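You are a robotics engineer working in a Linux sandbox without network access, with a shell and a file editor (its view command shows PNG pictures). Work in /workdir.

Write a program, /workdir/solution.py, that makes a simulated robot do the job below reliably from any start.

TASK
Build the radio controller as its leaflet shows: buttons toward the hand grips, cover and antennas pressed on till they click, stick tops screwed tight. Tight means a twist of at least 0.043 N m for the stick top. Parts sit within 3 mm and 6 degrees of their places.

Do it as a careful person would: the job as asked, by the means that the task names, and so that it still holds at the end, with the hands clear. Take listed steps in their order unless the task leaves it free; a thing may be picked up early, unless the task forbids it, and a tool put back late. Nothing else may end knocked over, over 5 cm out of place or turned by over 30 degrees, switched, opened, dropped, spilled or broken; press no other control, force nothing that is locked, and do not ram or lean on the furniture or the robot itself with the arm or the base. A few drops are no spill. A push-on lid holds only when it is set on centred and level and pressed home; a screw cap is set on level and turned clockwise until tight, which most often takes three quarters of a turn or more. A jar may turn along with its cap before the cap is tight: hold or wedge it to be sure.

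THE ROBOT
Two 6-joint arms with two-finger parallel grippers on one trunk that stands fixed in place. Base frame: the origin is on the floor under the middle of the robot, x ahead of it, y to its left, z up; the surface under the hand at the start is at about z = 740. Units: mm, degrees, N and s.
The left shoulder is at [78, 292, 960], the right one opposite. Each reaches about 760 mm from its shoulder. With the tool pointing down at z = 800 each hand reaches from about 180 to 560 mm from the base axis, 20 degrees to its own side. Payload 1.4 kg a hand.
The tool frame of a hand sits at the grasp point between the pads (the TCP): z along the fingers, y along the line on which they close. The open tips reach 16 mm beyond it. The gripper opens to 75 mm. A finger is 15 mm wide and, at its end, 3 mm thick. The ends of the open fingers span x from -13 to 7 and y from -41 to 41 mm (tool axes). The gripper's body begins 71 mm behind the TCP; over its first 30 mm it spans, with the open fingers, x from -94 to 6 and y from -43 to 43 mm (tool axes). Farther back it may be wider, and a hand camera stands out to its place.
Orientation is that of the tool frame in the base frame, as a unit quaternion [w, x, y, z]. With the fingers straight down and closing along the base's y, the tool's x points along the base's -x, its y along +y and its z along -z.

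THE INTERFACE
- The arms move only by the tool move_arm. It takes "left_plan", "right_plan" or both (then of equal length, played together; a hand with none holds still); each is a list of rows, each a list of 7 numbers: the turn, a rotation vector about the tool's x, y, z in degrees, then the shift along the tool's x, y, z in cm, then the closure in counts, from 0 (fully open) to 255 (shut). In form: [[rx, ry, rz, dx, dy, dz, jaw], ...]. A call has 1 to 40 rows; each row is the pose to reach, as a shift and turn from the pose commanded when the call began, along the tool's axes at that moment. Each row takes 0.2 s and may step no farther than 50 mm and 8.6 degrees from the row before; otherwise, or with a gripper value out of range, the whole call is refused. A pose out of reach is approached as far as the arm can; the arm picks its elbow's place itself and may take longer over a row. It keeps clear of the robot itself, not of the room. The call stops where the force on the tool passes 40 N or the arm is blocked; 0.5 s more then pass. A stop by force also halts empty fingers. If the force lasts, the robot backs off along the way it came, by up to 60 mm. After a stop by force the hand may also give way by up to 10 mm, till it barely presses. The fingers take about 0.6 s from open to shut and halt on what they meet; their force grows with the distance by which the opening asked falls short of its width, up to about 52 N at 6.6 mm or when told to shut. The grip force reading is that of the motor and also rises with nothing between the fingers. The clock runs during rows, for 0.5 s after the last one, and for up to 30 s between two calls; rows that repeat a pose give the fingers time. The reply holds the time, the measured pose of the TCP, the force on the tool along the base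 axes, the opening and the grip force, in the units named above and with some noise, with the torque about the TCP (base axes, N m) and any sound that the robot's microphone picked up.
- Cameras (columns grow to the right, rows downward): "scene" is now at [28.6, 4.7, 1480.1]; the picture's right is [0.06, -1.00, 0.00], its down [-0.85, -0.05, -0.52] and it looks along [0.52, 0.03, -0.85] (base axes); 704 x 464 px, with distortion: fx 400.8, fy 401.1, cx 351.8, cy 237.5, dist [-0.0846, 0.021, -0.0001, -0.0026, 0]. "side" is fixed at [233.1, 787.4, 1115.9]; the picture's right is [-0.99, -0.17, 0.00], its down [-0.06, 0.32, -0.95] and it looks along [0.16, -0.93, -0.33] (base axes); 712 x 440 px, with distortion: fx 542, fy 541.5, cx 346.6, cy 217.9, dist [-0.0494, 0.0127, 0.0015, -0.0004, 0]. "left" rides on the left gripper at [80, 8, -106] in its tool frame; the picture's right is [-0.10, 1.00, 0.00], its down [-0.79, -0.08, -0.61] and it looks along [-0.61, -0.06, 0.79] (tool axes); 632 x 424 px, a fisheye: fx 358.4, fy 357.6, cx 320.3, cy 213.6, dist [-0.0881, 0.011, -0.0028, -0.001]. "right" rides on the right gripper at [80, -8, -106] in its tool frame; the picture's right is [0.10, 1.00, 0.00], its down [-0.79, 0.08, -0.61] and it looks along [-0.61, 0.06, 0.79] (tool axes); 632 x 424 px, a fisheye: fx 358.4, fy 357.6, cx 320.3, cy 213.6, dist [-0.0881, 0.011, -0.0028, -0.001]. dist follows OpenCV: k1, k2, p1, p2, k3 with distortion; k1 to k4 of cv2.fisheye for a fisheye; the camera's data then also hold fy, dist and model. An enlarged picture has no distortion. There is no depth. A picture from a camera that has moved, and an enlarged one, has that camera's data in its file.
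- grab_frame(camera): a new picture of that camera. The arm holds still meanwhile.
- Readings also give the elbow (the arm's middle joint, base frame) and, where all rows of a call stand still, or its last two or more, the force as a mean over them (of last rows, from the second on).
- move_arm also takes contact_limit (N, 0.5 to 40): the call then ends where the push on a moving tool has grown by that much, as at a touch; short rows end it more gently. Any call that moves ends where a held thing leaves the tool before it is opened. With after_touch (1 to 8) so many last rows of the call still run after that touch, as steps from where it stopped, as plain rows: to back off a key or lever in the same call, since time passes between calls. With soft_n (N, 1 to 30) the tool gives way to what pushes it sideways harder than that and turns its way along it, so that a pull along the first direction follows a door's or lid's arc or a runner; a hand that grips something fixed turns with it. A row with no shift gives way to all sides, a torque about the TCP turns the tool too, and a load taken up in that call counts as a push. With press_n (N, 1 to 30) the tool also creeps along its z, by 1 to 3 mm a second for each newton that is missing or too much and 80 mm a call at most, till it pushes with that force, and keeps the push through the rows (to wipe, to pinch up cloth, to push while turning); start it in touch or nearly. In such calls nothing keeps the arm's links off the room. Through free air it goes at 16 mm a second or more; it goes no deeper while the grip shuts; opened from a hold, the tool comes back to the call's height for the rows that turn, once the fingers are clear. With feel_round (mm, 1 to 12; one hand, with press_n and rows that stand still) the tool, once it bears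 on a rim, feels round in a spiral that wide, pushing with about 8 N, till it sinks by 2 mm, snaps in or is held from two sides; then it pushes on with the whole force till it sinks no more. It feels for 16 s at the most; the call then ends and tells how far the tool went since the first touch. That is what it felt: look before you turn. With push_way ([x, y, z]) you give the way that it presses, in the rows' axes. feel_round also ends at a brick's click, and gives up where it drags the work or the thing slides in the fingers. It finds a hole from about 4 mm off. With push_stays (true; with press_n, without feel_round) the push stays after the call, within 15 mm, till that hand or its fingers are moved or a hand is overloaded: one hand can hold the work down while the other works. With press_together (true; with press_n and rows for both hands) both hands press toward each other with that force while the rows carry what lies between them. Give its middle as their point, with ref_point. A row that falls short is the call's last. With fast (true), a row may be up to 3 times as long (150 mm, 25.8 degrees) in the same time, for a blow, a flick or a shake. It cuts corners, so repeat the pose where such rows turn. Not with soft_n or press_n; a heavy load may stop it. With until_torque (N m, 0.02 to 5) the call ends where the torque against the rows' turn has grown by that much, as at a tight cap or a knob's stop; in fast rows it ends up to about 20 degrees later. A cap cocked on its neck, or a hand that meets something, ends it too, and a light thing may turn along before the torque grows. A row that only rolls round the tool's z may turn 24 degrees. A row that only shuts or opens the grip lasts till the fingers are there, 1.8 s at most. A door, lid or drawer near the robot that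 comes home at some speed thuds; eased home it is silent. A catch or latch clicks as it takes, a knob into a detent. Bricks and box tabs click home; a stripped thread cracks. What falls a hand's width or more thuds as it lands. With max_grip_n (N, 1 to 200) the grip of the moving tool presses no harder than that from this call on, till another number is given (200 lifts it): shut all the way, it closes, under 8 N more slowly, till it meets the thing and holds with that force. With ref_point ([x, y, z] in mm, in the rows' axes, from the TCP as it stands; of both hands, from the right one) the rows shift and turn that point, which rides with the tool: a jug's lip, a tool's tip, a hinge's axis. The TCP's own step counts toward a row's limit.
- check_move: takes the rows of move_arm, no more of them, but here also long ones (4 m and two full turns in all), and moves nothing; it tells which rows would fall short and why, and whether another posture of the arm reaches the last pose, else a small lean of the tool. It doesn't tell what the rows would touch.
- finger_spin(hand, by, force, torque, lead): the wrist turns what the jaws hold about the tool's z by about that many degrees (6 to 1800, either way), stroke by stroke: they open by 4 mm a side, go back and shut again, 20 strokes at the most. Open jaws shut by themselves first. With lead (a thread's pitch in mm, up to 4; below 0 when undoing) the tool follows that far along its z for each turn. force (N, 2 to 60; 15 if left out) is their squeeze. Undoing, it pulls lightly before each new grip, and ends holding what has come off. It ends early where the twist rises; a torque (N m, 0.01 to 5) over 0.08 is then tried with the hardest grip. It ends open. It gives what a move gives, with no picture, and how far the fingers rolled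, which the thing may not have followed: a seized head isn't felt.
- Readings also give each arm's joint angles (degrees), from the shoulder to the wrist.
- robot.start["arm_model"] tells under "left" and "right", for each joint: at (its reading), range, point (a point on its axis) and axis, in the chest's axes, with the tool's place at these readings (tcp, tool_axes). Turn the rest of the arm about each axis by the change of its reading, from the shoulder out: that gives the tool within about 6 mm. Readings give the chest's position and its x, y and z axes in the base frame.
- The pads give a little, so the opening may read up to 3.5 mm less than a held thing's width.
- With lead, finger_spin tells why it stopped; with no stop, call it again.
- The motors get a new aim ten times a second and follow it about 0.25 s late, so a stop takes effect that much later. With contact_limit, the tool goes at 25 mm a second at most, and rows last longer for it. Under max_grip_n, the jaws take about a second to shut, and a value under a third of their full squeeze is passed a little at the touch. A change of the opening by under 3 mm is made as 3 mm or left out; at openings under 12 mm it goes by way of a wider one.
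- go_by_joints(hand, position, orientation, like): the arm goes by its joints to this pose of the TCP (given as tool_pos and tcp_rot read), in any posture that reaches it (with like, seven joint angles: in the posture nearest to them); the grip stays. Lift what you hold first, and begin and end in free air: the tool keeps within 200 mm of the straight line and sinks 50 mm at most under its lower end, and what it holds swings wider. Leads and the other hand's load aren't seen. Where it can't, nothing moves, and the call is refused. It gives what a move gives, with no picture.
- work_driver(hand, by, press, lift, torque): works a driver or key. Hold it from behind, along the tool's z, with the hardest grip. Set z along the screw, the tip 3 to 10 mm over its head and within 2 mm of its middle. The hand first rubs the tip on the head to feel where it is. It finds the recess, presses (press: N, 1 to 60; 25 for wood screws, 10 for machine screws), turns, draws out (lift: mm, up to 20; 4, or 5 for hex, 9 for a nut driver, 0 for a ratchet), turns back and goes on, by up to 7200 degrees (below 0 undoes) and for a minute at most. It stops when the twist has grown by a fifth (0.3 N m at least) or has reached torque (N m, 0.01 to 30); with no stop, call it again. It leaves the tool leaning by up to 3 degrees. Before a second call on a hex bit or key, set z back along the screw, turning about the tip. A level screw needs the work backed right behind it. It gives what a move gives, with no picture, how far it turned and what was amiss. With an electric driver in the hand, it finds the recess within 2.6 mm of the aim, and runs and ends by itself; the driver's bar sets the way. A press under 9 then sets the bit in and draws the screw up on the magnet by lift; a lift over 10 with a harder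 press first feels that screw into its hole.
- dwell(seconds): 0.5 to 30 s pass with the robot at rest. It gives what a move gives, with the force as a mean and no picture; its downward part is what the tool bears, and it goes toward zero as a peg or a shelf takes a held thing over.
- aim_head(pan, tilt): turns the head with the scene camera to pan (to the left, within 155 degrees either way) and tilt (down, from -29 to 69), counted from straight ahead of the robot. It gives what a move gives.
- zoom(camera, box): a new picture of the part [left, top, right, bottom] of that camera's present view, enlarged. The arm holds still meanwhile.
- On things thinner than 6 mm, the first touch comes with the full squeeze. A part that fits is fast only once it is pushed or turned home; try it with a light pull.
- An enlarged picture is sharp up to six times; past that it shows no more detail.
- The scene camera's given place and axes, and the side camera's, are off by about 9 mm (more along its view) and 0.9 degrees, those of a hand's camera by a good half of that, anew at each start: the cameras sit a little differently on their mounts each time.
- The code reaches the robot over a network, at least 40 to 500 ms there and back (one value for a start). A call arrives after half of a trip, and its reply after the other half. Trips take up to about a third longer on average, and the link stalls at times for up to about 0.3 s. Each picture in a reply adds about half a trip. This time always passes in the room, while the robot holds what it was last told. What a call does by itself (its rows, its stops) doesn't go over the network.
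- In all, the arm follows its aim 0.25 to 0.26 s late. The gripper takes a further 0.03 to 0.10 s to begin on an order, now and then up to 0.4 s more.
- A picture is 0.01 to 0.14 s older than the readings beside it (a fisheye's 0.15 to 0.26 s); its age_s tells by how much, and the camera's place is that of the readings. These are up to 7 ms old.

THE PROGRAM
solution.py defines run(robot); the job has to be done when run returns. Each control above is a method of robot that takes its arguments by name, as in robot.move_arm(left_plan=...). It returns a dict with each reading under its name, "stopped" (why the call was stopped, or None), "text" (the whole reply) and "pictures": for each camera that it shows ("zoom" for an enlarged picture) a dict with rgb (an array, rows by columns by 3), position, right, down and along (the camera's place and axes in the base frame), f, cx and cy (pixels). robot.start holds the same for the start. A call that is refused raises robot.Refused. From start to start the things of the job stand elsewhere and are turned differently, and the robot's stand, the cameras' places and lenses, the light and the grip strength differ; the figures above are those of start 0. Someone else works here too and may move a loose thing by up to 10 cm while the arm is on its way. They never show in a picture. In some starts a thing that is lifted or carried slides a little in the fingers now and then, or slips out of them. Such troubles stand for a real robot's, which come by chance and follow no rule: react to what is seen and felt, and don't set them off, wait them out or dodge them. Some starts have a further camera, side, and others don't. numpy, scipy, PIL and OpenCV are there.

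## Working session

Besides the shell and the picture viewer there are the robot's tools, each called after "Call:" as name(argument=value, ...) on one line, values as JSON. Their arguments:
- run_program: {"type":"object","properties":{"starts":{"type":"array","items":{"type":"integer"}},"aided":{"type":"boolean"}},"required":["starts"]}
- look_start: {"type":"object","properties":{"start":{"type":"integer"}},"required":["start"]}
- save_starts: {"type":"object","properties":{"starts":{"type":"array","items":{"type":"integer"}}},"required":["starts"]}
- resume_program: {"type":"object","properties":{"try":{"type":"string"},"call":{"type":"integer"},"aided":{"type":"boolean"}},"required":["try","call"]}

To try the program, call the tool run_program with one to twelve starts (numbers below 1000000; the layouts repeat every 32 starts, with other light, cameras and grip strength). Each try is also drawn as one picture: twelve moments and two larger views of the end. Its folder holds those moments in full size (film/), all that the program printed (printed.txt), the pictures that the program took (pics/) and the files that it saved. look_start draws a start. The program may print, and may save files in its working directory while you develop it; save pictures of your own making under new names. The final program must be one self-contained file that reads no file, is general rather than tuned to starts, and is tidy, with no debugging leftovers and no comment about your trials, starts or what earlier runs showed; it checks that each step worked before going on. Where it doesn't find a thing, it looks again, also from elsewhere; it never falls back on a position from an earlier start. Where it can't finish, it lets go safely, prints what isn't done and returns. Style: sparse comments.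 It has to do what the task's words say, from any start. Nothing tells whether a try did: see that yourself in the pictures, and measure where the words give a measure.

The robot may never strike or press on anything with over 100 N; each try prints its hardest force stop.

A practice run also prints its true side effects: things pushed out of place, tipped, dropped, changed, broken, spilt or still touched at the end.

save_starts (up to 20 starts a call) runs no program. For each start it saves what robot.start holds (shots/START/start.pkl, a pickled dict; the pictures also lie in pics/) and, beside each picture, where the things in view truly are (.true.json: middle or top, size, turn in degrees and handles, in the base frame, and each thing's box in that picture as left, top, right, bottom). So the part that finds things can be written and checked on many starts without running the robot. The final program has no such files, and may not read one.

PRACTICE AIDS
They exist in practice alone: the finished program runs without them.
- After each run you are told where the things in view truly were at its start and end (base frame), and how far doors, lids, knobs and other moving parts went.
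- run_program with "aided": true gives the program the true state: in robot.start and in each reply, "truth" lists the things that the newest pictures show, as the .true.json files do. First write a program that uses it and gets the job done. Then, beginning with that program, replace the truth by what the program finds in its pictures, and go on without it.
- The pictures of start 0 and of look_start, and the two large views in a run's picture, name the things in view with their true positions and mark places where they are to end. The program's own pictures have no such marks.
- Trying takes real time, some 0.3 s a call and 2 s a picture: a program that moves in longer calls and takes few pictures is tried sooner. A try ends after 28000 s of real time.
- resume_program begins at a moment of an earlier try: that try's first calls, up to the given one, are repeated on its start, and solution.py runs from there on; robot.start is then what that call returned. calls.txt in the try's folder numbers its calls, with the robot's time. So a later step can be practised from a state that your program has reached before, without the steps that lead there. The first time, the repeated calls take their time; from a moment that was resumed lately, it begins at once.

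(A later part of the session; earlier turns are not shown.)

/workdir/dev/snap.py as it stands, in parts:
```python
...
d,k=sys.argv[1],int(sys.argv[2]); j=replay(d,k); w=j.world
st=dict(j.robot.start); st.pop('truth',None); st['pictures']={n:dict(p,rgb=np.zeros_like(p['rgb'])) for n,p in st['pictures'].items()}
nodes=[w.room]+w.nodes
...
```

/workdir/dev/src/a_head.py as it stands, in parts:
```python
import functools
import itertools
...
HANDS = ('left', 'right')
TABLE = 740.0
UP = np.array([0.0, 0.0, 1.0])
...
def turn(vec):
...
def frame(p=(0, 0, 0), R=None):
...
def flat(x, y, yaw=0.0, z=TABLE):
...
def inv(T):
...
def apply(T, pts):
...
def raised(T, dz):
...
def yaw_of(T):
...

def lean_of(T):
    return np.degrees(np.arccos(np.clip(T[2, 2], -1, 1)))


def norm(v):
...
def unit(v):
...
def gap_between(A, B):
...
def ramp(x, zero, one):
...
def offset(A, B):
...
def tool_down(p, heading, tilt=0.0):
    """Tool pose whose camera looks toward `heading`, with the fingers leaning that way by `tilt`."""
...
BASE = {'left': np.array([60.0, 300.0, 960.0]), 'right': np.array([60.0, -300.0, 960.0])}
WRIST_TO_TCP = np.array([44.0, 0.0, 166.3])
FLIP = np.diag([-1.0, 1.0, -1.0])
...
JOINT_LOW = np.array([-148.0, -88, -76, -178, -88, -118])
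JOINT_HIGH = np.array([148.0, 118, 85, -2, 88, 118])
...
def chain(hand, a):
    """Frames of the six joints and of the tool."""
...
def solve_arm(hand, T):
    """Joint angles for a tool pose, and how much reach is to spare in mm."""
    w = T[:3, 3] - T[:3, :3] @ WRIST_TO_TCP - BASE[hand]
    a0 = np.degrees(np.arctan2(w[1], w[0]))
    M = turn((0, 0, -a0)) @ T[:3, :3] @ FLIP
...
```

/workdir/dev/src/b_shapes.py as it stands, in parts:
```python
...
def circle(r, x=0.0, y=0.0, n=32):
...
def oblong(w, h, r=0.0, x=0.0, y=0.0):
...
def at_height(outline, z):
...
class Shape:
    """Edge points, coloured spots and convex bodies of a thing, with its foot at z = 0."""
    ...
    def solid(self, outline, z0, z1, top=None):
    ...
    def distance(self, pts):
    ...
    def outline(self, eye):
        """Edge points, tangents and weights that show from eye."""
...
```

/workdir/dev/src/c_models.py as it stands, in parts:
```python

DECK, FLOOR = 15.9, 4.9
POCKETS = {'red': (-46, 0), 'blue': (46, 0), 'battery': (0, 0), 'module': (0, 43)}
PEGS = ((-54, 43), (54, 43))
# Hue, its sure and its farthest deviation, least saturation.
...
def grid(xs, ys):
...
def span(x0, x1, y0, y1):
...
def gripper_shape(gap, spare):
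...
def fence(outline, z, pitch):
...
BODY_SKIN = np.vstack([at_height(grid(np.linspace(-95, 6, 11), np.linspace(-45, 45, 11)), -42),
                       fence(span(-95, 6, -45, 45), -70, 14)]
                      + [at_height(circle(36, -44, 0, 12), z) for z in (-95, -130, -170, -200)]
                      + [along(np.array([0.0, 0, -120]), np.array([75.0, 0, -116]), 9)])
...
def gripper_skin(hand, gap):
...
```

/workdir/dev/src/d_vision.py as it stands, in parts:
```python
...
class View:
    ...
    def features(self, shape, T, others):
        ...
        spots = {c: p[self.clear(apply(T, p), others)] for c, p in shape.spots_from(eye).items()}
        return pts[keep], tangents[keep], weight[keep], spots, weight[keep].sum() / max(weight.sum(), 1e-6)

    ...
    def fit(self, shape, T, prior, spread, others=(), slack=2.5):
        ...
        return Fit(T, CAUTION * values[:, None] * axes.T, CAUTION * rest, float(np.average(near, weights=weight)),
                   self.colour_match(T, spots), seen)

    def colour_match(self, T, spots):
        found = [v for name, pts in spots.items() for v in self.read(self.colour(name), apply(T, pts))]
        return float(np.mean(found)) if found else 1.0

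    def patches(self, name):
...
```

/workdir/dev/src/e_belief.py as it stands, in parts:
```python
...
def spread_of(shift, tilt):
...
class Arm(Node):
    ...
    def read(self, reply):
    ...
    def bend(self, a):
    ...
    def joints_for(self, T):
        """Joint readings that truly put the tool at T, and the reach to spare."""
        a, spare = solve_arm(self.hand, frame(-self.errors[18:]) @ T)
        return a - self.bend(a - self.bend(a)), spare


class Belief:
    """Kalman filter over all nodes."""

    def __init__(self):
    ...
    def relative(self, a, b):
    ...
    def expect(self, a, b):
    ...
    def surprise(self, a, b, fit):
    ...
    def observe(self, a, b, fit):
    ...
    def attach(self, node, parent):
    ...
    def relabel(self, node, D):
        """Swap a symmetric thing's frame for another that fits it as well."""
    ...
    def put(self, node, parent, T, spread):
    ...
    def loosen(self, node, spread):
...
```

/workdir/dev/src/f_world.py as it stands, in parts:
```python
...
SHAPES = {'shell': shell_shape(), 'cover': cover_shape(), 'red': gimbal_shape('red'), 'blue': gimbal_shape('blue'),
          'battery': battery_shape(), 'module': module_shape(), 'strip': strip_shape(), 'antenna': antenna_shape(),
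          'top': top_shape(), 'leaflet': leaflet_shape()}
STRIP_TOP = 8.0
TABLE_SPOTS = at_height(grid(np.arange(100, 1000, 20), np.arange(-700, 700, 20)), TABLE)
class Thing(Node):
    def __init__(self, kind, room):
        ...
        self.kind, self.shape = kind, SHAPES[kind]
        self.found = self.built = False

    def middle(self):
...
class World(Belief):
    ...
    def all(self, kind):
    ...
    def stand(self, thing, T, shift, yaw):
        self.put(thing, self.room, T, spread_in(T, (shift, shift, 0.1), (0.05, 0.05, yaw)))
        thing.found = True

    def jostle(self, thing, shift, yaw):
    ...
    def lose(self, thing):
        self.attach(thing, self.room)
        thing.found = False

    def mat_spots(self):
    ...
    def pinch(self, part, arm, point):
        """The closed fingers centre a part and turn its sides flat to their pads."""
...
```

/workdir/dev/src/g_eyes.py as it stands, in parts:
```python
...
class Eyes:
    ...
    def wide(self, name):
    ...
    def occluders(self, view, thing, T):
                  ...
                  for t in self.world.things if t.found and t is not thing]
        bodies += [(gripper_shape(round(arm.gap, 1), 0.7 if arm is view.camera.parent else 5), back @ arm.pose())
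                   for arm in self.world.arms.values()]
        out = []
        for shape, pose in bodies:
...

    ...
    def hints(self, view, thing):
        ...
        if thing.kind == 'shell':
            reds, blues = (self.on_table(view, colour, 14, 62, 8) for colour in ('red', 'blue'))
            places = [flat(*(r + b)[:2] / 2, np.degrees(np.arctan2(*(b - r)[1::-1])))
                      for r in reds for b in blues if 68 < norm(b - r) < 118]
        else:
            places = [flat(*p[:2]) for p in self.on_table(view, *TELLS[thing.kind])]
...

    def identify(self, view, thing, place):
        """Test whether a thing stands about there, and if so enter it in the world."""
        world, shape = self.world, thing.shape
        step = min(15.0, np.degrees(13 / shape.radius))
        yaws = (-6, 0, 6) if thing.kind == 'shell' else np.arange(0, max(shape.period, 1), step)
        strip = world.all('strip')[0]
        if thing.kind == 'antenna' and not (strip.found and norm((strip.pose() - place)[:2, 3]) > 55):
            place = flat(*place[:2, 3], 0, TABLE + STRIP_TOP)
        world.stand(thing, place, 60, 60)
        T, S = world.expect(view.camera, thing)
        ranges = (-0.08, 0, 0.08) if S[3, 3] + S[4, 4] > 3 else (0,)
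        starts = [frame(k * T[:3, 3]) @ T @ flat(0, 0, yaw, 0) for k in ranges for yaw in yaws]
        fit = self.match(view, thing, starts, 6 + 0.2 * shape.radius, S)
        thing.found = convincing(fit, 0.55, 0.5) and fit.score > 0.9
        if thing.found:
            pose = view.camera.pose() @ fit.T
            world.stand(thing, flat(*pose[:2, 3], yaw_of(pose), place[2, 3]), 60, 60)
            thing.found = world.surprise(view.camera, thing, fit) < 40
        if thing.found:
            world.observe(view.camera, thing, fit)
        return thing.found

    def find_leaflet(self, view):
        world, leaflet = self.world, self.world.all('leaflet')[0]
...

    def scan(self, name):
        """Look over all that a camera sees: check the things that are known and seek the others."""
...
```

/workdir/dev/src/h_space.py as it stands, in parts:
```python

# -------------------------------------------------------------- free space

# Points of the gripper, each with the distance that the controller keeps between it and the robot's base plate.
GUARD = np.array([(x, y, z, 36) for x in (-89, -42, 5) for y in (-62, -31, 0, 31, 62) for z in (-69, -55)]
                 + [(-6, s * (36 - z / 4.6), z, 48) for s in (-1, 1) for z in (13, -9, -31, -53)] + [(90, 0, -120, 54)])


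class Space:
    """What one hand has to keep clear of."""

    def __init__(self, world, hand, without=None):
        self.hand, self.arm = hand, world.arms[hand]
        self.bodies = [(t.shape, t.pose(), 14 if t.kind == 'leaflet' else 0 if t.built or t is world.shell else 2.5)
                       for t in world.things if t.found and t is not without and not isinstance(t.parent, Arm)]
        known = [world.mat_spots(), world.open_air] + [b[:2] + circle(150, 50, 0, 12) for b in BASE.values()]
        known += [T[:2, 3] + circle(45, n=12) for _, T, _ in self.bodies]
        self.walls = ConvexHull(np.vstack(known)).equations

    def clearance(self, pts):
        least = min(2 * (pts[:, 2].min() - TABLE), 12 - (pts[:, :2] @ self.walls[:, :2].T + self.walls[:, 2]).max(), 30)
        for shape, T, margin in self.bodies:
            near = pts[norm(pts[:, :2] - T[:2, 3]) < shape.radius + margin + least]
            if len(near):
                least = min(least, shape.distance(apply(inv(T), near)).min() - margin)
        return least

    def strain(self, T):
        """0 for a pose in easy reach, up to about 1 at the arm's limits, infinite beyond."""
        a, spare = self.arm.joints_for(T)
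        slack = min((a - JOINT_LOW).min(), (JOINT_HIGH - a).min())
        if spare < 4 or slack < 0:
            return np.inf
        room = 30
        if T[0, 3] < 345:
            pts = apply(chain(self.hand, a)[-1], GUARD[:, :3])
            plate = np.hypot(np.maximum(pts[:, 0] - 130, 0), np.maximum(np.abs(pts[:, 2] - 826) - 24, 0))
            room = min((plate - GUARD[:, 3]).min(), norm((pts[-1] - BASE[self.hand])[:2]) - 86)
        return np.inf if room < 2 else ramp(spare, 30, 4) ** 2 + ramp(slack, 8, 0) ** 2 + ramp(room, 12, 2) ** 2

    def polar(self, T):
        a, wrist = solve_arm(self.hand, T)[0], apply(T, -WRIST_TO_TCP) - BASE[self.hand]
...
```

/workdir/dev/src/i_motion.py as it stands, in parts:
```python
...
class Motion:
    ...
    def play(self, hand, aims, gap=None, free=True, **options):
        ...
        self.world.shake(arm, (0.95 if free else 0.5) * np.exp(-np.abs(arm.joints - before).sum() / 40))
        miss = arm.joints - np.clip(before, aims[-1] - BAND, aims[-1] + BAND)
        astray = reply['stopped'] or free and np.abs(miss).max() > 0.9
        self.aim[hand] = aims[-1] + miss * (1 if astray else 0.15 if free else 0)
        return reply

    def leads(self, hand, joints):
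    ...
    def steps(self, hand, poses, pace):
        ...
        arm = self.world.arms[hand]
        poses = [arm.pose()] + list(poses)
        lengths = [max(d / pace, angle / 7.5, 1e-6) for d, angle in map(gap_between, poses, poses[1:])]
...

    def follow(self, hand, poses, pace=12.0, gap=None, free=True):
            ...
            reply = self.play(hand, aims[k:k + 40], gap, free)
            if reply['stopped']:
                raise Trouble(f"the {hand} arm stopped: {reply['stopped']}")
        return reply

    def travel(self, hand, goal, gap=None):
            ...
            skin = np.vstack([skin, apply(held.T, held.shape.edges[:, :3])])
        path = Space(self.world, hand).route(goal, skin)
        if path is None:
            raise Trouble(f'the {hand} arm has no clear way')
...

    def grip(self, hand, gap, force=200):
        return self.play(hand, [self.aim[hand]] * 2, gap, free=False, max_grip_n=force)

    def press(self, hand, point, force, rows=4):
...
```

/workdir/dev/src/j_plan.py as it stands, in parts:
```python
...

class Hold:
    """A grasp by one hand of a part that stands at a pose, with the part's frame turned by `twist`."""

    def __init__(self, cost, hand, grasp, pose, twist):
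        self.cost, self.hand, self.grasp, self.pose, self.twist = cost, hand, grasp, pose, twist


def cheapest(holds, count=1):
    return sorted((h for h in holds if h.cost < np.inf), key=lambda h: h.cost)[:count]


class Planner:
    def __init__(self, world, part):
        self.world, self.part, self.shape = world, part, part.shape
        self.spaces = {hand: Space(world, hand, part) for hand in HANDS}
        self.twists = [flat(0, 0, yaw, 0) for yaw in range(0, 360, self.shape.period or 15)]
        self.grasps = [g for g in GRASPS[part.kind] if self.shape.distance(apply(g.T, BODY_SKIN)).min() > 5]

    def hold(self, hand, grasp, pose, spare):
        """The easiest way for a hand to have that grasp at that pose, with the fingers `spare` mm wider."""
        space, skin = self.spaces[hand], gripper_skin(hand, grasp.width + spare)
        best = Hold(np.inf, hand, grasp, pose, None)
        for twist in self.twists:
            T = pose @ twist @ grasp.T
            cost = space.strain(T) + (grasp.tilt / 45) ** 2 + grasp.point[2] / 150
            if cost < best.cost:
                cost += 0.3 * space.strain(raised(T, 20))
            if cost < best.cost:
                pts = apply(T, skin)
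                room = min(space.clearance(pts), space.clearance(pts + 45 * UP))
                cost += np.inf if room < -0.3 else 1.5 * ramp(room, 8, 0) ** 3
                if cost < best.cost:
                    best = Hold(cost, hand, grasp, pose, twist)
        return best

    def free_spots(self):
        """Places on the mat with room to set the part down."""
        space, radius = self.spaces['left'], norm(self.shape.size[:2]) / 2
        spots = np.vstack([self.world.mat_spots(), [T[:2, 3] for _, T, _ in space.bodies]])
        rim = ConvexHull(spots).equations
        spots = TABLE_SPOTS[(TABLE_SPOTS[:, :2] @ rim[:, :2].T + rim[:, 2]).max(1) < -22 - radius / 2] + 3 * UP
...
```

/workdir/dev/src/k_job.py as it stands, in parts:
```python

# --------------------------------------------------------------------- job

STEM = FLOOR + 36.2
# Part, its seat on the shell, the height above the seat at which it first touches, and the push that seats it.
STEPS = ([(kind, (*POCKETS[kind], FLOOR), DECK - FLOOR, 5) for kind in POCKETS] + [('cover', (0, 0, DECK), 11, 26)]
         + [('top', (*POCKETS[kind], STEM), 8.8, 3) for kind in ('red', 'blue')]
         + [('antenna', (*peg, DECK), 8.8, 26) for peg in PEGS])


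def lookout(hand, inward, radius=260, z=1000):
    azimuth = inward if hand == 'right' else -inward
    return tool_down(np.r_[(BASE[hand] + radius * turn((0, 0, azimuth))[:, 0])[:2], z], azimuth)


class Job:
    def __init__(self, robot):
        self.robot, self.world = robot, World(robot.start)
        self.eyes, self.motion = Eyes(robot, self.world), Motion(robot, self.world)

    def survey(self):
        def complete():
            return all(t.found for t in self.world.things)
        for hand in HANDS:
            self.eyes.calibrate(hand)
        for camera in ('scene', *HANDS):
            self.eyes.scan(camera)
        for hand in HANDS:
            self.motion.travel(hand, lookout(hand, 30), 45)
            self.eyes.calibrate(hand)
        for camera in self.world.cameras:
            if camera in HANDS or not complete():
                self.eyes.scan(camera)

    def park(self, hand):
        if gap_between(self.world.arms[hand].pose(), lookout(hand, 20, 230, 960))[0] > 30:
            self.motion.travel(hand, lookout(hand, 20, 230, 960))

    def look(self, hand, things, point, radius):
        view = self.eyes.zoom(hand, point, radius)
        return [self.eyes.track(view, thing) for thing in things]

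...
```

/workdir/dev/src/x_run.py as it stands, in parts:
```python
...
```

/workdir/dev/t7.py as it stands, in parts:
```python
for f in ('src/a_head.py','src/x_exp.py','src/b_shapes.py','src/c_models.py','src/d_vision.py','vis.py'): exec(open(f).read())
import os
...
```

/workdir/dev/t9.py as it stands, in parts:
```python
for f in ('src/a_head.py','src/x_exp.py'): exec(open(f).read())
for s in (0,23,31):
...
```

```bash
cd /workdir/dev
python3 - <<'EOF'
def sub(f,a,b):
    s=open('src/'+f).read(); assert s.count(a)==1,(f,a,s.count(a)); open('src/'+f,'w').write(s.replace(a,b))
open('src/c_models.py','a').write('''

def link_shape(outline, z0, z1):
    s = Shape((500, 500, 0), 360, 1.0)
    s.solid(outline, z0, z1)
    return s


WRIST_OUTLINE = oblong(138, 72, 28, 31)[np.arange(28) % 7 % 3 == 0]
WRIST_SKIN = np.vstack([fence(WRIST_OUTLINE, z, 30) for z in (-104, -45)] + [at_height(circle(40, n=10), 20)])
LINKS = [link_shape(circle(50, n=8), -110, 45), link_shape(oblong(90, 90), -45, 310),
         link_shape(span(-45, 285, -42, 42), -40, 100), link_shape(WRIST_OUTLINE, -108, 40)]
''')
sub('d_vision.py',"spots, weight[keep].sum() / max(weight.sum(), 1e-6)","spots, weight[keep].sum() / np.clip(weight.sum(), 1, 280)")
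sub('f_world.py',"self.found = self.built = False","self.placed = self.found = self.built = False\n        self.mishaps = []")
sub('f_world.py',"        thing.found = True\n","        thing.placed = thing.found = True\n")
sub('f_world.py',"""        self.attach(thing, self.room)
        thing.found = False
""","""        \"\"\"The thing has to be sought again. Until then its last place on the table stays an obstacle.\"\"\"
        thing.placed, thing.found, thing.built = thing.parent is self.room, False, False
        self.attach(thing, self.room)

    def with_parts(self, thing):
        return [thing] + [t for t in self.things if t.parent is thing]
""")
sub('g_eyes.py',"""        bodies += [(gripper_shape(round(arm.gap, 1), 0.7 if arm is view.camera.parent else 5), back @ arm.pose())
                   for arm in self.world.arms.values()]
""","""        for arm in self.world.arms.values():
            own = arm is view.camera.parent
            bodies.append((gripper_shape(round(arm.gap, 1), 0.7 if own else 5), back @ arm.pose()))
            bodies += [] if own else [(shape, back @ link) for shape, link in zip(LINKS, arm.links)]
""")
sub('g_eyes.py',"""            reds, blues = (self.on_table(view, colour, 14, 62, 8) for colour in ('red', 'blue'))
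            places = [flat(*(r + b)[:2] / 2, np.degrees(np.arctan2(*(b - r)[1::-1])))
                      for r in reds for b in blues if 68 < norm(b - r) < 118]
""","""            red, blue, teal, orange = (self.on_table(view, colour, 12, 62, 28 if colour in ('teal', 'orange') else 12)
                                       for colour in ('red', 'blue', 'teal', 'orange'))
            places = [flat(*(a + b)[:2] / 2, bearing(b - a)) for a in red for b in blue if 68 < norm(b - a) < 118]
            places += [flat(*a[:2], bearing(b - a) - 90) @ frame((0, -8, 0))
                       for a in teal for b in orange if 25 < norm(b - a) < 45]
""")
sub('a_head.py',"def lean_of(T):","def bearing(v):\n    return np.degrees(np.arctan2(v[1], v[0]))\n\n\ndef lean_of(T):")
sub('a_head.py',"a0 = np.degrees(np.arctan2(w[1], w[0]))","a0 = bearing(w)")
s=open('src/g_eyes.py').read()
a=s.index("    def identify("); b=s.index("    def find_leaflet(")
s=s[:a]+'''    def identify(self, view, thing, place):
        """Test whether a thing stands about there, and if so enter it in the world."""
        world, shape, before = self.world, thing.shape, (thing.T, thing.placed)
        step = min(15.0, np.degrees(13 / shape.radius))
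        yaws = (-12, -6, 0, 6, 12) if thing.kind == 'shell' else np.arange(0, max(shape.period, 1), step)
        strip = world.all('strip')[0]
        if thing.kind == 'antenna' and not (strip.found and norm((strip.pose() - place)[:2, 3]) > 55):
            place = flat(*place[:2, 3], 0, TABLE + STRIP_TOP)
        world.stand(thing, place, 60, 60)
        T, S = world.expect(view.camera, thing)
        ranges = (-0.08, 0, 0.08) if S[3, 3] + S[4, 4] > 3 else (0,)
        starts = [frame(k * T[:3, 3]) @ T @ flat(0, 0, yaw, 0) for k in ranges for yaw in yaws]
        fit = self.match(view, thing, starts, 6 + 0.2 * shape.radius, S)
        if convincing(fit, 0.55, 0.5) and fit.score > 0.9:
            pose = view.camera.pose() @ fit.T
            world.stand(thing, flat(*pose[:2, 3], yaw_of(pose), place[2, 3]), 60, 60)
            if world.surprise(view.camera, thing, fit) < 40:
                world.observe(view.camera, thing, fit)
                return True
        (thing.T, thing.placed), thing.found = before, False
        return False

'''+s[b:]
a=s.index("    def scan(")
s=s[:a]+'''    def looks_right(self, view, thing):
        found = []
        for part in self.world.with_parts(thing):
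            T = self.world.relative(view.camera, part)[0]
            found += view.colours(T, view.features(part.shape, T, self.occluders(view, part, T))[3])
        return not found or np.mean(found) > 0.55

    def scan(self, name, landmarks=()):
        """Look over all that a camera sees: check the things that are known and seek the others."""
        world, view = self.world, self.wide(name)
        for thing in world.things[:-1]:
            if thing.found and thing.parent is world.room and self.shows(view, thing) > 0.6 \\
                    and (thing in landmarks or not self.looks_right(view, thing)):
                close = self.zoom(name, thing.middle(), 1.3 * thing.shape.radius + 14)
                if close and not self.track(close, thing):
                    world.lose(thing)
        for thing in world.things[:-1]:
            for place in [] if thing.found else self.hints(view, thing):
                close = self.zoom(name, apply(place, thing.shape.middle), 1.15 * thing.shape.radius + 14)
                if close and self.identify(close, thing, place):
                    break
        if world.expect(view.camera, world.room)[1][3, 3] < 1 and view.camera.pose()[2, 3] > 1050:
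            if landmarks:
                self.find_leaflet(view)
            mat = cv2.erode(view.colour('mat'), np.ones((5, 5), np.uint8))
            world.mat |= view.read(mat, apply(inv(view.camera.pose()), TABLE_SPOTS)) > 0.8
'''
open('src/g_eyes.py','w').write(s)
sub('d_vision.py',"""                   self.colour_match(T, spots), seen)

    def colour_match(self, T, spots):
        found = [v for name, pts in spots.items() for v in self.read(self.colour(name), apply(T, pts))]
        return float(np.mean(found)) if found else 1.0
""","""                   float(np.mean(self.colours(T, spots) or 1.0)), seen)

    def colours(self, T, spots):
        return [v for name, pts in spots.items() for v in self.read(self.colour(name), apply(T, pts))]
""")
open('src/h_space.py','w').write('''

# -------------------------------------------------------------- free space

# Points of the gripper, each with the distance that the controller keeps between it and the robot's base plate.
GUARD = np.array([(x, y, z, 36) for x in (-89, -42, 5) for y in (-62, -31, 0, 31, 62) for z in (-69, -55)]
                 + [(-6, s * (36 - z / 4.6), z, 48) for s in (-1, 1) for z in (13, -9, -31, -53)] + [(90, 0, -120, 54)])


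def other(hand):
    return HANDS[hand == 'left']


def lookout(hand, inward, radius, tilt=0, z=1000):
    azimuth = inward if hand == 'right' else -inward
    return tool_down(np.r_[(BASE[hand] + radius * turn((0, 0, azimuth))[:, 0])[:2], z], azimuth, tilt)


def berth(world, hand):
    """Where an idle hand waits: as far to its own side as is known to be free."""
    space, skin = Space(world, hand), gripper_skin(hand, 45)
    poses = [lookout(hand, inward, 220, 0, 970) for inward in range(-15, 31, 5)]
    return next((T for T in poses if space.wall_room(space.swept(T, skin)) > 12), poses[-1])


class Space:
    """What one hand has to keep clear of, with the other hand where it is or at the pose `idle`."""

    def __init__(self, world, hand, without=None, idle=None):
        self.hand, self.arm = hand, world.arms[hand]
        self.things = [(t.shape, t.pose(), 14 if t.kind == 'leaflet' else 0 if t.built or t is world.shell else 2.5)
                       for t in world.things if t.placed and t is not without and not isinstance(t.parent, Arm)]
        links = chain(other(hand), solve_arm(other(hand), world.arms[other(hand)].pose() if idle is None else idle)[0])
        self.bodies = self.things + [(gripper_shape(75, 18), links[-1], 30), (LINKS[2], links[2], 25),
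                                     (LINKS[3], links[3], 30)]
        known = [world.mat_spots(), world.open_air] + [b[:2] + circle(150, 50, 0, 12) for b in BASE.values()]
        known += [T[:2, 3] + circle(45, n=12) for _, T, _ in self.things]
        self.walls = ConvexHull(np.vstack(known)).equations

    def swept(self, T, skin):
        """Points of the hand and the wrist for a tool pose."""
        return np.vstack([apply(T, skin), apply(chain(self.hand, solve_arm(self.hand, T)[0])[3], WRIST_SKIN)])

    def wall_room(self, pts):
        return 12 - (pts[:, :2] @ self.walls[:, :2].T + self.walls[:, 2]).max()

    def clearance(self, pts):
        least = min(2 * (pts[:, 2].min() - TABLE), self.wall_room(pts), 30)
        for shape, T, margin in self.bodies:
            near = pts[norm(pts[:, :2] - T[:2, 3]) < shape.radius + margin + least]
            if len(near):
                least = min(least, shape.distance(apply(inv(T), near)).min() - margin)
        return least

    def strain(self, T):
        """0 for a pose in easy reach, up to about 1 at the arm's limits, infinite beyond."""
        a, spare = self.arm.joints_for(T)
        slack, room = min((a - JOINT_LOW).min(), (JOINT_HIGH - a).min()), 30
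        if spare < 3 or slack < 0:
            return np.inf
        if T[0, 3] < 345:
            pts = apply(chain(self.hand, a)[-1], GUARD[:, :3])
            plate = np.hypot(np.maximum(pts[:, 0] - 130, 0), np.maximum(np.abs(pts[:, 2] - 826) - 24, 0))
            room = min((plate - GUARD[:, 3]).min(), norm((pts[-1] - BASE[self.hand])[:2]) - 86)
        return np.inf if room < 2 else ramp(spare, 30, 3) ** 2 + ramp(slack, 8, 0) ** 2 + ramp(room, 12, 2) ** 2

    def eased(self, T):
        """The pose itself, or a near one that is within reach and clear of the base plate."""
        T = self.arm.within_reach(T)
        shifts = (0, 5, 10, 16, 24, 34) if T[0, 3] < 300 else ()
        return next((P for dx in shifts if self.strain(P := frame((dx, 0, 0)) @ T) < np.inf), T)

    def polar(self, T):
        a, wrist = solve_arm(self.hand, T)[0], apply(T, -WRIST_TO_TCP) - BASE[self.hand]
        return np.array([a[0], norm(wrist[:2]), T[2, 3], a[1:4].sum(), a[4], a[5]])

    def from_polar(self, u):
        R = turn((0, 0, u[0])) @ turn((0, u[3], 0)) @ turn((u[4], 0, 0)) @ turn((0, 0, u[5])) @ FLIP
        wrist = BASE[self.hand] + u[1] * turn((0, 0, u[0]))[:, 0]
        return self.eased(frame(np.r_[(wrist + R @ WRIST_TO_TCP)[:2], u[2]], R))

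    def route(self, goal, skin):
        """Tool poses that lead up, across and down to the goal, as low as is safe; None if there is no way."""
        first, last = self.polar(self.arm.pose()), self.polar(goal)
        share = np.linspace(0, 1, 3 + int(np.abs((last - first) / (2.5, 18, 40, 5, 5, 7)).max()))[:, None]
        skin = skin[::2]
        for (lift, margin), height in grid(((18, 2), (10, -4)), np.arange(min(first[2], last[2]), 1090, 15)):
            for bulge in (0, -70, 60, -150):
                us = first + share * (last - first)
                us[:, 1] += bulge * np.sqrt(4 * share * (1 - share))[:, 0]
                us[:, 2] = np.maximum(us[:, 2], height)
                path = []
                for u in us:
                    path.append(self.from_polar(u))
                    if self.strain(path[-1]) == np.inf or self.clearance(self.swept(path[-1], skin) - lift * UP) < margin:
                        break
                else:
                    return path + [goal]
                if len(path) in (1, len(us)):
                    break
        return None
''')
sub('e_belief.py',"""        return a - self.bend(a - self.bend(a)), spare
""","""        return a - self.bend(a - self.bend(a)), spare

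    def within_reach(self, T):
        outward = unit((apply(T, -WRIST_TO_TCP) - BASE[self.hand]) * [1, 1, 0])
        return frame(1.15 * min(self.joints_for(T)[1] - 3.1, 0) * outward) @ T
""")
sub('i_motion.py',"""        miss = arm.joints - np.clip(before, aims[-1] - BAND, aims[-1] + BAND)
        astray = reply['stopped'] or free and np.abs(miss).max() > 0.9
        self.aim[hand] = aims[-1] + miss * (1 if astray else 0.15 if free else 0)
        return reply
""","""        if reply['stopped'] or 'out of reach' in reply['text']:
            self.aim[hand] = arm.joints
            raise Trouble(f"the {hand} arm stopped: {reply['stopped'] or 'out of reach'}")
        miss = arm.joints - np.clip(before, aims[-1] - BAND, aims[-1] + BAND)
        self.aim[hand] = aims[-1] + miss * free * (1 if np.abs(miss).max() > 0.9 else 0.15)
        return reply
""")
sub('i_motion.py',"poses = [arm.pose()] + list(poses)","poses = [arm.pose()] + [arm.within_reach(T) for T in poses]")
sub('i_motion.py',"""            if reply['stopped']:
                raise Trouble(f"the {hand} arm stopped: {reply['stopped']}")
""","")
sub('i_motion.py',"""        path = Space(self.world, hand).route(goal, skin)
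""","""        space = Space(self.world, hand)
        path = space.route(space.eased(goal), skin)
""")
sub('i_motion.py',"""    def grip(self, hand, gap, force=200):
        return self.play(hand, [self.aim[hand]] * 2, gap, free=False, max_grip_n=force)
""","""    def rise(self, hand, height):
        space = Space(self.world, hand)
        self.follow(hand, [space.eased(raised(space.arm.pose(), h)) for h in np.linspace(0, height, 5)[1:]], 9)

    def grip(self, hand, gap, force=200):
        return self.play(hand, [self.aim[hand]] * (2 if force == 200 else 5), gap, free=False, max_grip_n=force)

    def twist(self, hand, point):
        \"\"\"Torque in N m that the tool feels about the vertical through a point.\"\"\"
        reply = self.play(hand, [self.aim[hand]] * 8, free=False)
        lever = (self.world.arms[hand].pose()[:3, 3] - point) / 1000
        return reply[hand + '_moment'][2] + np.cross(lever, reply[hand + '_force'])[2]
""")
EOF
python3 - <<'EOF'
import os; os.chdir('/workdir/dev')
exec(open('lib.py').read())
for k,s in SHAPES.items(): print(k,s.outline(np.array([-60,-90,150.]))[2].sum().round(),s.radius.round())
EOF
```

```text
shell 733.0 102.0
cover 482.0 80.0
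red 285.0 36.0
blue 285.0 36.0
battery 149.0 29.0
module 177.0 26.0
strip 248.0 55.0
antenna 172.0 43.0
top 95.0 13.0
leaflet 314.0 316.0
```

```bash
cd /workdir/dev; sed -i 's/np.clip(weight.sum(), 1, 280)/np.clip(weight.sum(), 1, 350)/' src/d_vision.py; cat > ed.py <<'EOF'
def sub(f,a,b):
    p='/workdir/dev/src/'+f; s=open(p).read(); assert s.count(a)==1,(f,a,s.count(a)); open(p,'w').write(s.replace(a,b))
def cut(f,a,b,new):
    p='/workdir/dev/src/'+f; s=open(p).read(); i=s.index(a); k=s.index(b,i) if b else len(s); open(p,'w').write(s[:i]+new+s[k:])
EOF
python3 - <<'EOF'
exec(open('/workdir/dev/ed.py').read())
sub('a_head.py',"import functools","import copy\nimport functools")
cut('j_plan.py',"class Hold:",None,'''class Hold:
    """A grasp by one hand of a part that stands at a pose, with the part's frame turned by `twist`."""

    def __init__(self, cost, hand, grasp, pose, twist):
        self.cost, self.hand, self.grasp, self.pose, self.twist = cost, hand, grasp, pose, twist

    def tool(self):
        return self.pose @ self.twist @ self.grasp.T


def cheapest(holds, count=1):
    return sorted((h for h in holds if h.cost < np.inf), key=lambda h: h.cost)[:count]


class Planner:
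    def __init__(self, world, part):
        self.world, self.part, self.shape = world, part, part.shape
        self.spaces = {hand: Space(world, hand, part, berth(world, other(hand))) for hand in HANDS}
        self.twists = [flat(0, 0, yaw, 0) for yaw in range(0, 360, self.shape.period or 15)]
        self.ways = grid(HANDS, [g for g in GRASPS[part.kind] if self.shape.distance(apply(g.T, BODY_SKIN)).min() > 5])

    def bad_luck(self, hand, T):
        return sum(np.exp(-norm(np.divide(gap_between(T, h.tool()), (30, 20))) ** 2)
                   for h in self.part.mishaps if h.hand == hand)

    def crowding(self, hand, T, skin):
        space = self.spaces[hand]
        pts = space.swept(T, skin)
        room = min(space.clearance(pts), space.clearance(pts + 45 * UP))
        return np.inf if room < -0.3 else 1.5 * ramp(room, 8, 0) ** 3

    def hold(self, hand, grasp, pose, spare):
        """The easiest way for a hand to have that grasp at that pose, with the fingers `spare` mm wider."""
        space, skin = self.spaces[hand], gripper_skin(hand, grasp.width + spare)
        best = Hold(np.inf, hand, grasp, pose, None)
        for twist in self.twists:
            T = pose @ twist @ grasp.T
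            cost = space.strain(T) + (grasp.tilt / 45) ** 2 + grasp.point[2] / 150
            if cost < best.cost:
                cost += 0.3 * space.strain(space.arm.within_reach(raised(T, 20))) + 0.5 * self.bad_luck(hand, T)
            if cost < best.cost:
                cost += self.crowding(hand, T, skin)
            if cost < best.cost:
                best = Hold(cost, hand, grasp, pose, twist)
        return best

    def free_spots(self):
        """Places on the mat with room to set the part down."""
        things, radius = self.spaces['left'].things, norm(self.shape.size[:2]) / 2
        rim = ConvexHull(np.vstack([self.world.mat_spots(), [T[:2, 3] for _, T, _ in things]])).equations
        spots = TABLE_SPOTS[(TABLE_SPOTS[:, :2] @ rim[:, :2].T + rim[:, 2]).max(1) < -22 - radius / 2]

        def room(pts):
            return np.min([shape.distance(apply(inv(T), pts + 3 * UP)) for shape, T, _ in things], 0)
        far = np.array([norm(spots[:, :2] - b[:2]) for b in BASE.values()])
        merit = np.minimum(room(spots) - radius, 50) - 0.4 * (far.max(0) - 470).clip(0) - (far.min(0) - 480).clip(0)
        chosen = []
        for spot in spots[np.argsort(-merit + (290 - spots[:, 0]).clip(0))]:
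            if len(chosen) < 16 and all(norm(spot - near) > 35 for near in chosen):
                chosen.append(spot)
        places = [flat(*spot[:2], yaw) for spot in chosen for yaw in range(0, self.shape.period or 1, 30)]
        return [T for T in places if room(apply(T, self.shape.edges[::3, :3] * [1, 1, 0])).min() > 10]

    def plan(self, goal, held=None):
        """The holds at which to take the part and to leave it, and whether that is the goal or a stop on the way."""
        def seat(hand, grasp):
            hold = self.hold(hand, grasp, goal, 3)
            hold.cost += (grasp.tilt / 36) ** 4
            return hold

        def best_of(holds):
            return [h for hand in HANDS for h in cheapest([h for h in holds if h.hand == hand], 2)]
        seats = [seat(*way) for way in self.ways]
        takes = [held] if held else [self.hold(*way, self.part.pose(), 10) for way in self.ways]
        pairs = [(take.cost + leave.cost, take, leave, True)
                 for take, leave in zip(takes, [seat(held.hand, held.grasp)] if held else seats)]
        takes, seats = best_of(takes), best_of(seats)
        toll = 12 if self.part.kind == 'antenna' else 1.5
        if takes and seats and min(p[0] for p in pairs) > cheapest(takes)[0].cost + cheapest(seats)[0].cost + toll:
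            for place in self.free_spots():
                onward = toll + min(h.cost + self.hold(h.hand, h.grasp, place, 10).cost for h in seats)
                for take in takes if onward < np.inf else []:
                    stop = self.hold(take.hand, take.grasp, place, 10)
                    pairs.append((take.cost + stop.cost + onward, take, stop, False))
        cost, *best = min(pairs, key=lambda p: p[0])
        if cost == np.inf:
            raise Trouble(f'no way to move the {self.part.kind}')
        return best

    def strokes(self):
        """The hold from which a stick top is best turned, and how far it turns clockwise from there."""
        pose, best = flat(*self.part.pose()[:2, 3], 0, self.part.pose()[2, 3]), (np.inf, None, 0)
        for hand, grasp in self.ways:
            skin, costs = gripper_skin(hand, grasp.width + 8), []
            for twist in self.twists:
                T = raised(pose, -THREAD) @ twist @ grasp.T
                cost = self.spaces[hand].strain(T) + (grasp.tilt / 60) ** 2
                costs.append(cost if cost == np.inf else cost + 0.5 * (self.crowding(hand, T, skin) + self.bad_luck(hand, T)))
            for k, n in grid(range(len(costs)), range(2, 15)):
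                cost = 14 / n + 0.6 * max(costs[k - i] for i in range(n + 1))
                if cost < best[0]:
                    best = cost, Hold(cost, hand, grasp, pose, self.twists[k]), 15 * n
        if best[1] is None:
            raise Trouble('no way to turn the stick top')
        return best[1:]
''')
sub('c_models.py',"DECK, FLOOR = 15.9, 4.9\n","DECK, FLOOR = 15.9, 4.9\nSHOULDER, STEM_TIP, THREAD, PITCH = 36.2, 45.0, 4.2, 0.7\n")
open('/workdir/dev/src/k_job.py','w').write('''

# --------------------------------------------------------------------- job

class Step:
    """A part goes to a seat on a base. It first touches `entry` mm above the seat, and may have to click."""

    def __init__(self, title, kind, base, seat, entry, click=False):
        self.title, self.kind, self.base, self.seat, self.entry, self.click = title, kind, base, frame(seat), entry, click


STEPS = ([Step(title, kind, 'shell', (*POCKETS[kind], FLOOR), DECK - FLOOR)
          for title, kind in zip(('red gimbal', 'blue gimbal', 'battery', 'radio module'), POCKETS)]
         + [Step('cover', 'cover', 'shell', (0, 0, DECK), 11, click=True)]
         + [Step(f'top of the {base} stick', 'top', base, (0, 0, SHOULDER + THREAD), STEM_TIP - SHOULDER - THREAD)
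            for base in ('red', 'blue')]
         + [Step(f'antenna by the {side} stick', 'antenna', 'shell', (*peg, DECK), 8.8, click=True)
            for side, peg in zip(('red', 'blue'), PEGS)])
LOOKOUTS = ((30, 260), (25, 380, 20), (55, 330), (0, 260), (0, 380, 20), (45, 420, 20), (-25, 300))
SCREW_GRIP, TIGHT = 25, 0.085


class Job:
    def __init__(self, robot):
        self.world = World(robot.start)
        self.eyes, self.motion = Eyes(robot, self.world), Motion(robot, self.world)
        self.hold = None

    def survey(self):
        world, landmarks = self.world, self.world.things[:2]
        for hand in HANDS:
            self.eyes.calibrate(hand)
        for camera in ('scene', *HANDS):
            self.eyes.scan(camera, landmarks)
        for hand in HANDS:
            with contextlib.suppress(Trouble):
                self.motion.travel(hand, lookout(hand, *LOOKOUTS[0]), 45)
            self.eyes.calibrate(hand)
        for camera in world.cameras:
            if camera != 'side' or not all(t.found for t in world.things):
                self.eyes.scan(camera, landmarks)
        self.seek(world.things[:-1])

    def seek(self, things):
        """Look with every camera, and from one lookout after another, till the things are found."""
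        def seen(cameras):
            for camera in cameras:
                if not all(t.found for t in things):
                    self.eyes.scan(camera)
            return all(t.found for t in things)
        if seen(self.world.cameras):
            return True
        for place, hand in grid(LOOKOUTS, HANDS):
            with contextlib.suppress(Trouble):
                self.park(other(hand))
                self.motion.travel(hand, lookout(hand, *place))
                if seen((hand, 'scene')):
                    return True
        return False

    def park(self, hand):
        goal = berth(self.world, hand)
        if gap_between(self.world.arms[hand].pose(), goal)[0] > 25:
            self.motion.travel(hand, goal)

    def look(self, hand, things, point, radius):
        view = self.eyes.zoom(hand, point, radius)
        return [self.eyes.track(view, thing) for thing in things]

    def inspect(self, hand, part):
        if not self.look(hand, [part], part.middle(), part.shape.radius + 14)[0]:
            if part.parent is self.world.room:
                self.world.lose(part)
            raise Trouble(f'the {part.kind} is not where it was')

    def reach_for(self, part, hold):
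        """Bring the open fingers round a part."""
        world, motion, hand, grasp = self.world, self.motion, hold.hand, hold.grasp

        def tool(height):
            return raised(part.pose() @ grasp.T, height)
        world.relabel(part, flat(0, 0, yaw_of(inv(part.pose()) @ hold.pose @ hold.twist), 0))
        self.park(other(hand))
        self.hold, clear = hold, part.shape.size[2] - grasp.point[2] + 14
        motion.travel(hand, tool(clear + 15), grasp.width + 16)
        before = [t.middle() for t in world.things]
        self.eyes.scan(hand)
        if not part.found or max(norm(t.middle() - p) for t, p in zip(world.things, before)) > 12:
            raise Trouble('things have been moved')
        for height in (min(clear, 30), 0):
            world.jostle(part, 1.5, 1.5)
            self.inspect(hand, part)
            motion.follow(hand, [Space(world, hand).eased(tool(height))], gap=grasp.width + 10)
        self.inspect(hand, part)
        for _ in range(2):
            say('before grip', offset(tool(0), world.arms[hand].pose()))
            if gap_between(world.arms[hand].pose(), tool(0))[0] > 1.5:
                motion.follow(hand, [tool(0)])

    def take(self, part, hold):
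        arm = self.world.arms[hold.hand]
        self.reach_for(part, hold)
        self.motion.grip(hold.hand, 0)
        if not -5 < arm.gap - hold.grasp.width < 2:
            raise Trouble(f'the fingers missed the {part.kind}')
        self.world.pinch(part, arm, hold.grasp.point)
        self.motion.rise(hold.hand, 22)
        self.inspect(hold.hand, part)
        say('held', offset(hold.grasp.T, inv(part.T)), arm.gap)

    def let_go(self, part, hold, spare):
        self.motion.grip(hold.hand, hold.grasp.width + spare)
        self.motion.rise(hold.hand, part.shape.size[2] - hold.grasp.point[2] + 22)

    def set_down(self, part, hold):
        world, motion, hand = self.world, self.motion, hold.hand

        def tool(height):
            return raised(hold.pose @ hold.twist, height) @ inv(part.T)
        motion.travel(hand, tool(20))
        self.inspect(hand, part)
        motion.follow(hand, [tool(-1.5)], 6, free=False)
        T = part.pose()
        world.stand(part, flat(*T[:2, 3], yaw_of(T)), 2, 2)
        self.let_go(part, hold, 10)

    def insert(self, part, hold, step):
        world, motion, hand, shell = self.world, self.motion, hold.hand, self.world.shell
        base, seat, entry = world.all(step.base)[0], step.seat @ hold.twist, step.entry

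        def tool(height):
            return raised(base.pose() @ seat, height) @ inv(part.T)

        def error():
            return offset(base.pose() @ seat, part.pose())

        def look(radius=max(part.shape.radius + 15, 60)):
            point = (part.pose()[:3, 3] + apply(base.pose() @ seat, (0, 0, entry + 10))) / 2
            near = [t for t in world.with_parts(shell) if t is not part and norm(t.middle() - point) < 100]
            *fits, fit = self.look(hand, near + [part], point, radius)
            if not any(fits):
                world.lose(shell)
                raise Trouble('the shell is not where it was')
            return fit
        motion.travel(hand, tool(entry + (35 if part.kind == 'cover' else 22)))
        world.jostle(shell, 1.5, 1)
        look(100)
        for _ in range(4):
            for height in (9, 3):
                motion.follow(hand, [tool(entry + height)], 8)
                e = error()
                look()
                say('hover', height, e, error(), np.sqrt(np.diag(world.expect(base, part)[1])))
            for _ in range(3):
                if norm(error()[:2]) > 0.7:
                    motion.follow(hand, [tool(entry + 2.5)])
                    say('again', error())
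            motion.follow(hand, [tool(entry - 7)], 3, free=False)
            say('in', error(), world.arms[hand].force)
            if error()[2] < entry - 2.5:
                motion.follow(hand, [tool(-2)], 3, free=False)
                say('down', error(), world.arms[hand].force)
            world.jostle(shell, 0.5, 0.3)
            look()
            say('seen', error())
            if error()[2] < entry - 2.5 and self.push_home(part, hand, step):
                break
        else:
            raise Trouble(f'the {step.title} does not go home')
        world.put(part, shell, inv(shell.pose()) @ base.pose() @ seat, spread_of(1.5, 2))
        self.let_go(part, hold, 4 if part.shape.period else 9)
        world.jostle(shell, 1, 0.6)
        fit = look()
        say('RESULT', part.kind, error())
        if not fit or norm(error()[:3]) > 2 or lean_of(part.pose()) > 4:
            raise Trouble(f'the {step.title} is not in its seat')
        part.built = True

    def push_home(self, part, hand, step):
        home = not step.click
        for force in (8, 16, 22, 28, 33) if step.click else (4,):
            reply = self.motion.press(hand, part.middle(), force)
            say('press', force, self.world.arms[hand].force, part.pose()[:3, 3])
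            if 'snap' in reply['text'] or 'click' in reply['text']:
                home = True
                break
        self.motion.press(hand, part.middle(), 0.5)
        return home

    def screw(self, top, base):
        """Turn a stick top clockwise, stroke by stroke, till it is down and the fingers slip on it."""
        world, motion = self.world, self.motion
        hold, sweep = Planner(world, top).strokes()
        say('STROKES', hold.hand, hold.grasp.tilt, sweep, hold.cost)
        hand, angles = hold.hand, np.linspace(0, -sweep, sweep // 5 + 1)
        self.reach_for(top, hold)
        yaw = yaw_of(top.pose())

        def tool(angle):
            T = top.pose()
            return flat(*T[:2, 3], yaw + angle, T[2, 3] - 0.5) @ hold.grasp.T

        def left():
            return (inv(base.pose()) @ top.pose())[2, 3] - SHOULDER
        turned = looked = 0
        while turned < 360 * (THREAD / PITCH + 4):
            motion.grip(hand, 0, SCREW_GRIP)
            if not -4 < world.arms[hand].gap - hold.grasp.width < 2:
                raise Trouble('the fingers missed the stick top')
            motion.follow(hand, map(tool, angles[1:]), free=False)
            turned += sweep
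            twist = motion.twist(hand, top.middle())
            top.T = raised(top.T, -np.clip(left(), 0, PITCH * sweep / 360))
            motion.grip(hand, hold.grasp.width + 8)
            if twist > TIGHT or turned - looked > 400:
                looked = turned
                world.jostle(world.shell, 1, 1)
                world.loosen(top, spread_of((0.3, 0.3, 0.8), 0.3))
                self.look(hand, [world.shell, world.all('cover')[0], base, top], top.middle(), 55)
            say('stroke', turned, round(twist, 3), round(left(), 2), world.arms[hand].force)
            if twist > TIGHT and left() < 1.2:
                self.let_go(top, hold, 9)
                return
            motion.follow(hand, map(tool, angles[-2::-1]))
        raise Trouble('the stick top does not get tight')

    def recover(self, part):
        """After trouble, see whether the part is still in the fingers, and draw the hand back."""
        world, hold = self.world, self.hold
        if hold is None:
            return
        part.mishaps.append(hold)
        arm = world.arms[hold.hand]
        if part.parent is arm and arm.gap < 6 or part.parent is world.shell and not part.built:
            world.lose(part)
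        with contextlib.suppress(Trouble):
            if part.parent is not arm and arm.gap > 6:
                self.motion.grip(hold.hand, arm.gap + 8)
            self.motion.rise(hold.hand, np.clip(TABLE + 100 - arm.pose()[2, 3], 5, 60))

    def build(self, step):
        world, base = self.world, self.world.all(step.base)[0]
        goal = apply(base.pose(), step.seat[:3, 3])
        part = min((t for t in world.all(step.kind) if not t.built), key=lambda t: (not t.found, norm(t.middle() - goal)))
        for _ in range(10):
            if not self.seek([world.shell, part]):
                raise Trouble(f"the {part.kind if world.shell.found else 'shell'} is not to be seen")
            try:
                if not part.built:
                    self.advance(part, step, base)
                if part.built and part.kind == 'top':
                    self.screw(part, base)
                if part.built:
                    return
            except Trouble as trouble:
                print(f'{step.title}: {trouble}')
                say('TROUBLE', trouble)
                self.recover(part)
        raise Trouble('too many tries')

    def advance(self, part, step, base):
        """Bring a part to its seat, or else to a place from where it can be brought there."""
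        held = None
        if isinstance(part.parent, Arm):
            held = Hold(0, part.parent.hand, copy.copy(self.hold.grasp), None, None)
            held.grasp.T = inv(part.T)
        take, leave, final = Planner(self.world, part).plan(base.pose() @ step.seat, held)
        say('PLAN', part.kind, take.hand, take.grasp.tilt, take.grasp.width, final, take.cost, leave.cost)
        if not held:
            self.take(part, take)
        self.park(other(take.hand))
        self.hold = leave
        if final:
            self.insert(part, leave, step)
        else:
            self.set_down(part, leave)

    def retire(self):
        for hand in HANDS:
            with contextlib.suppress(Trouble):
                self.park(hand)


def run(robot):
    job, todo = Job(robot), list(STEPS)
    try:
        job.survey()
        while todo:
            job.build(todo[0])
            todo.pop(0)
    except Trouble as trouble:
        print(f'Stopped: {trouble}')
    job.retire()
    print('Not done: ' + ', '.join(step.title for step in todo) if todo else 'The controller is built.')
''')
sub('a_head.py',"import copy","import contextlib\nimport copy")
EOF
sed -i 's/st=dict(j.robot.start)/st=dict(j.eyes.robot.start)/' snap.py
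python3 t12.py 0 15 31 27 13; ./mk.sh src/x_log.py src/x_run.py
```

```text
0 red:l-12 blu:l0 bat:r30 mod:r30 cov:l16 top:l0@358 top:r-12@448 ant:l36 ant:r41 5s
15 red:l0 blu:l0 bat:r16 mod:l41 cov:l0 top:r16@342 top:l-12@433 ant:r23 ant:l-12 6s
31 red:r0 blu:r0 bat:r0 mod:r-12 cov:r0 top:r0@422 top:r-12@435 ant:r0 ant:r0 4s
27 red:l0 blu:l23 bat:r23 mod:l23 cov:l23 top:r30@520 top:r30@537 ant:r48 ant:r58 3s
13 red:r0 blu:r0 bat:r0 mod:r-24>r0 cov:XXX top:r54>r0@311 top:r-30@310 ant:r0 ant:r0 6s
1801 ../solution.py
```

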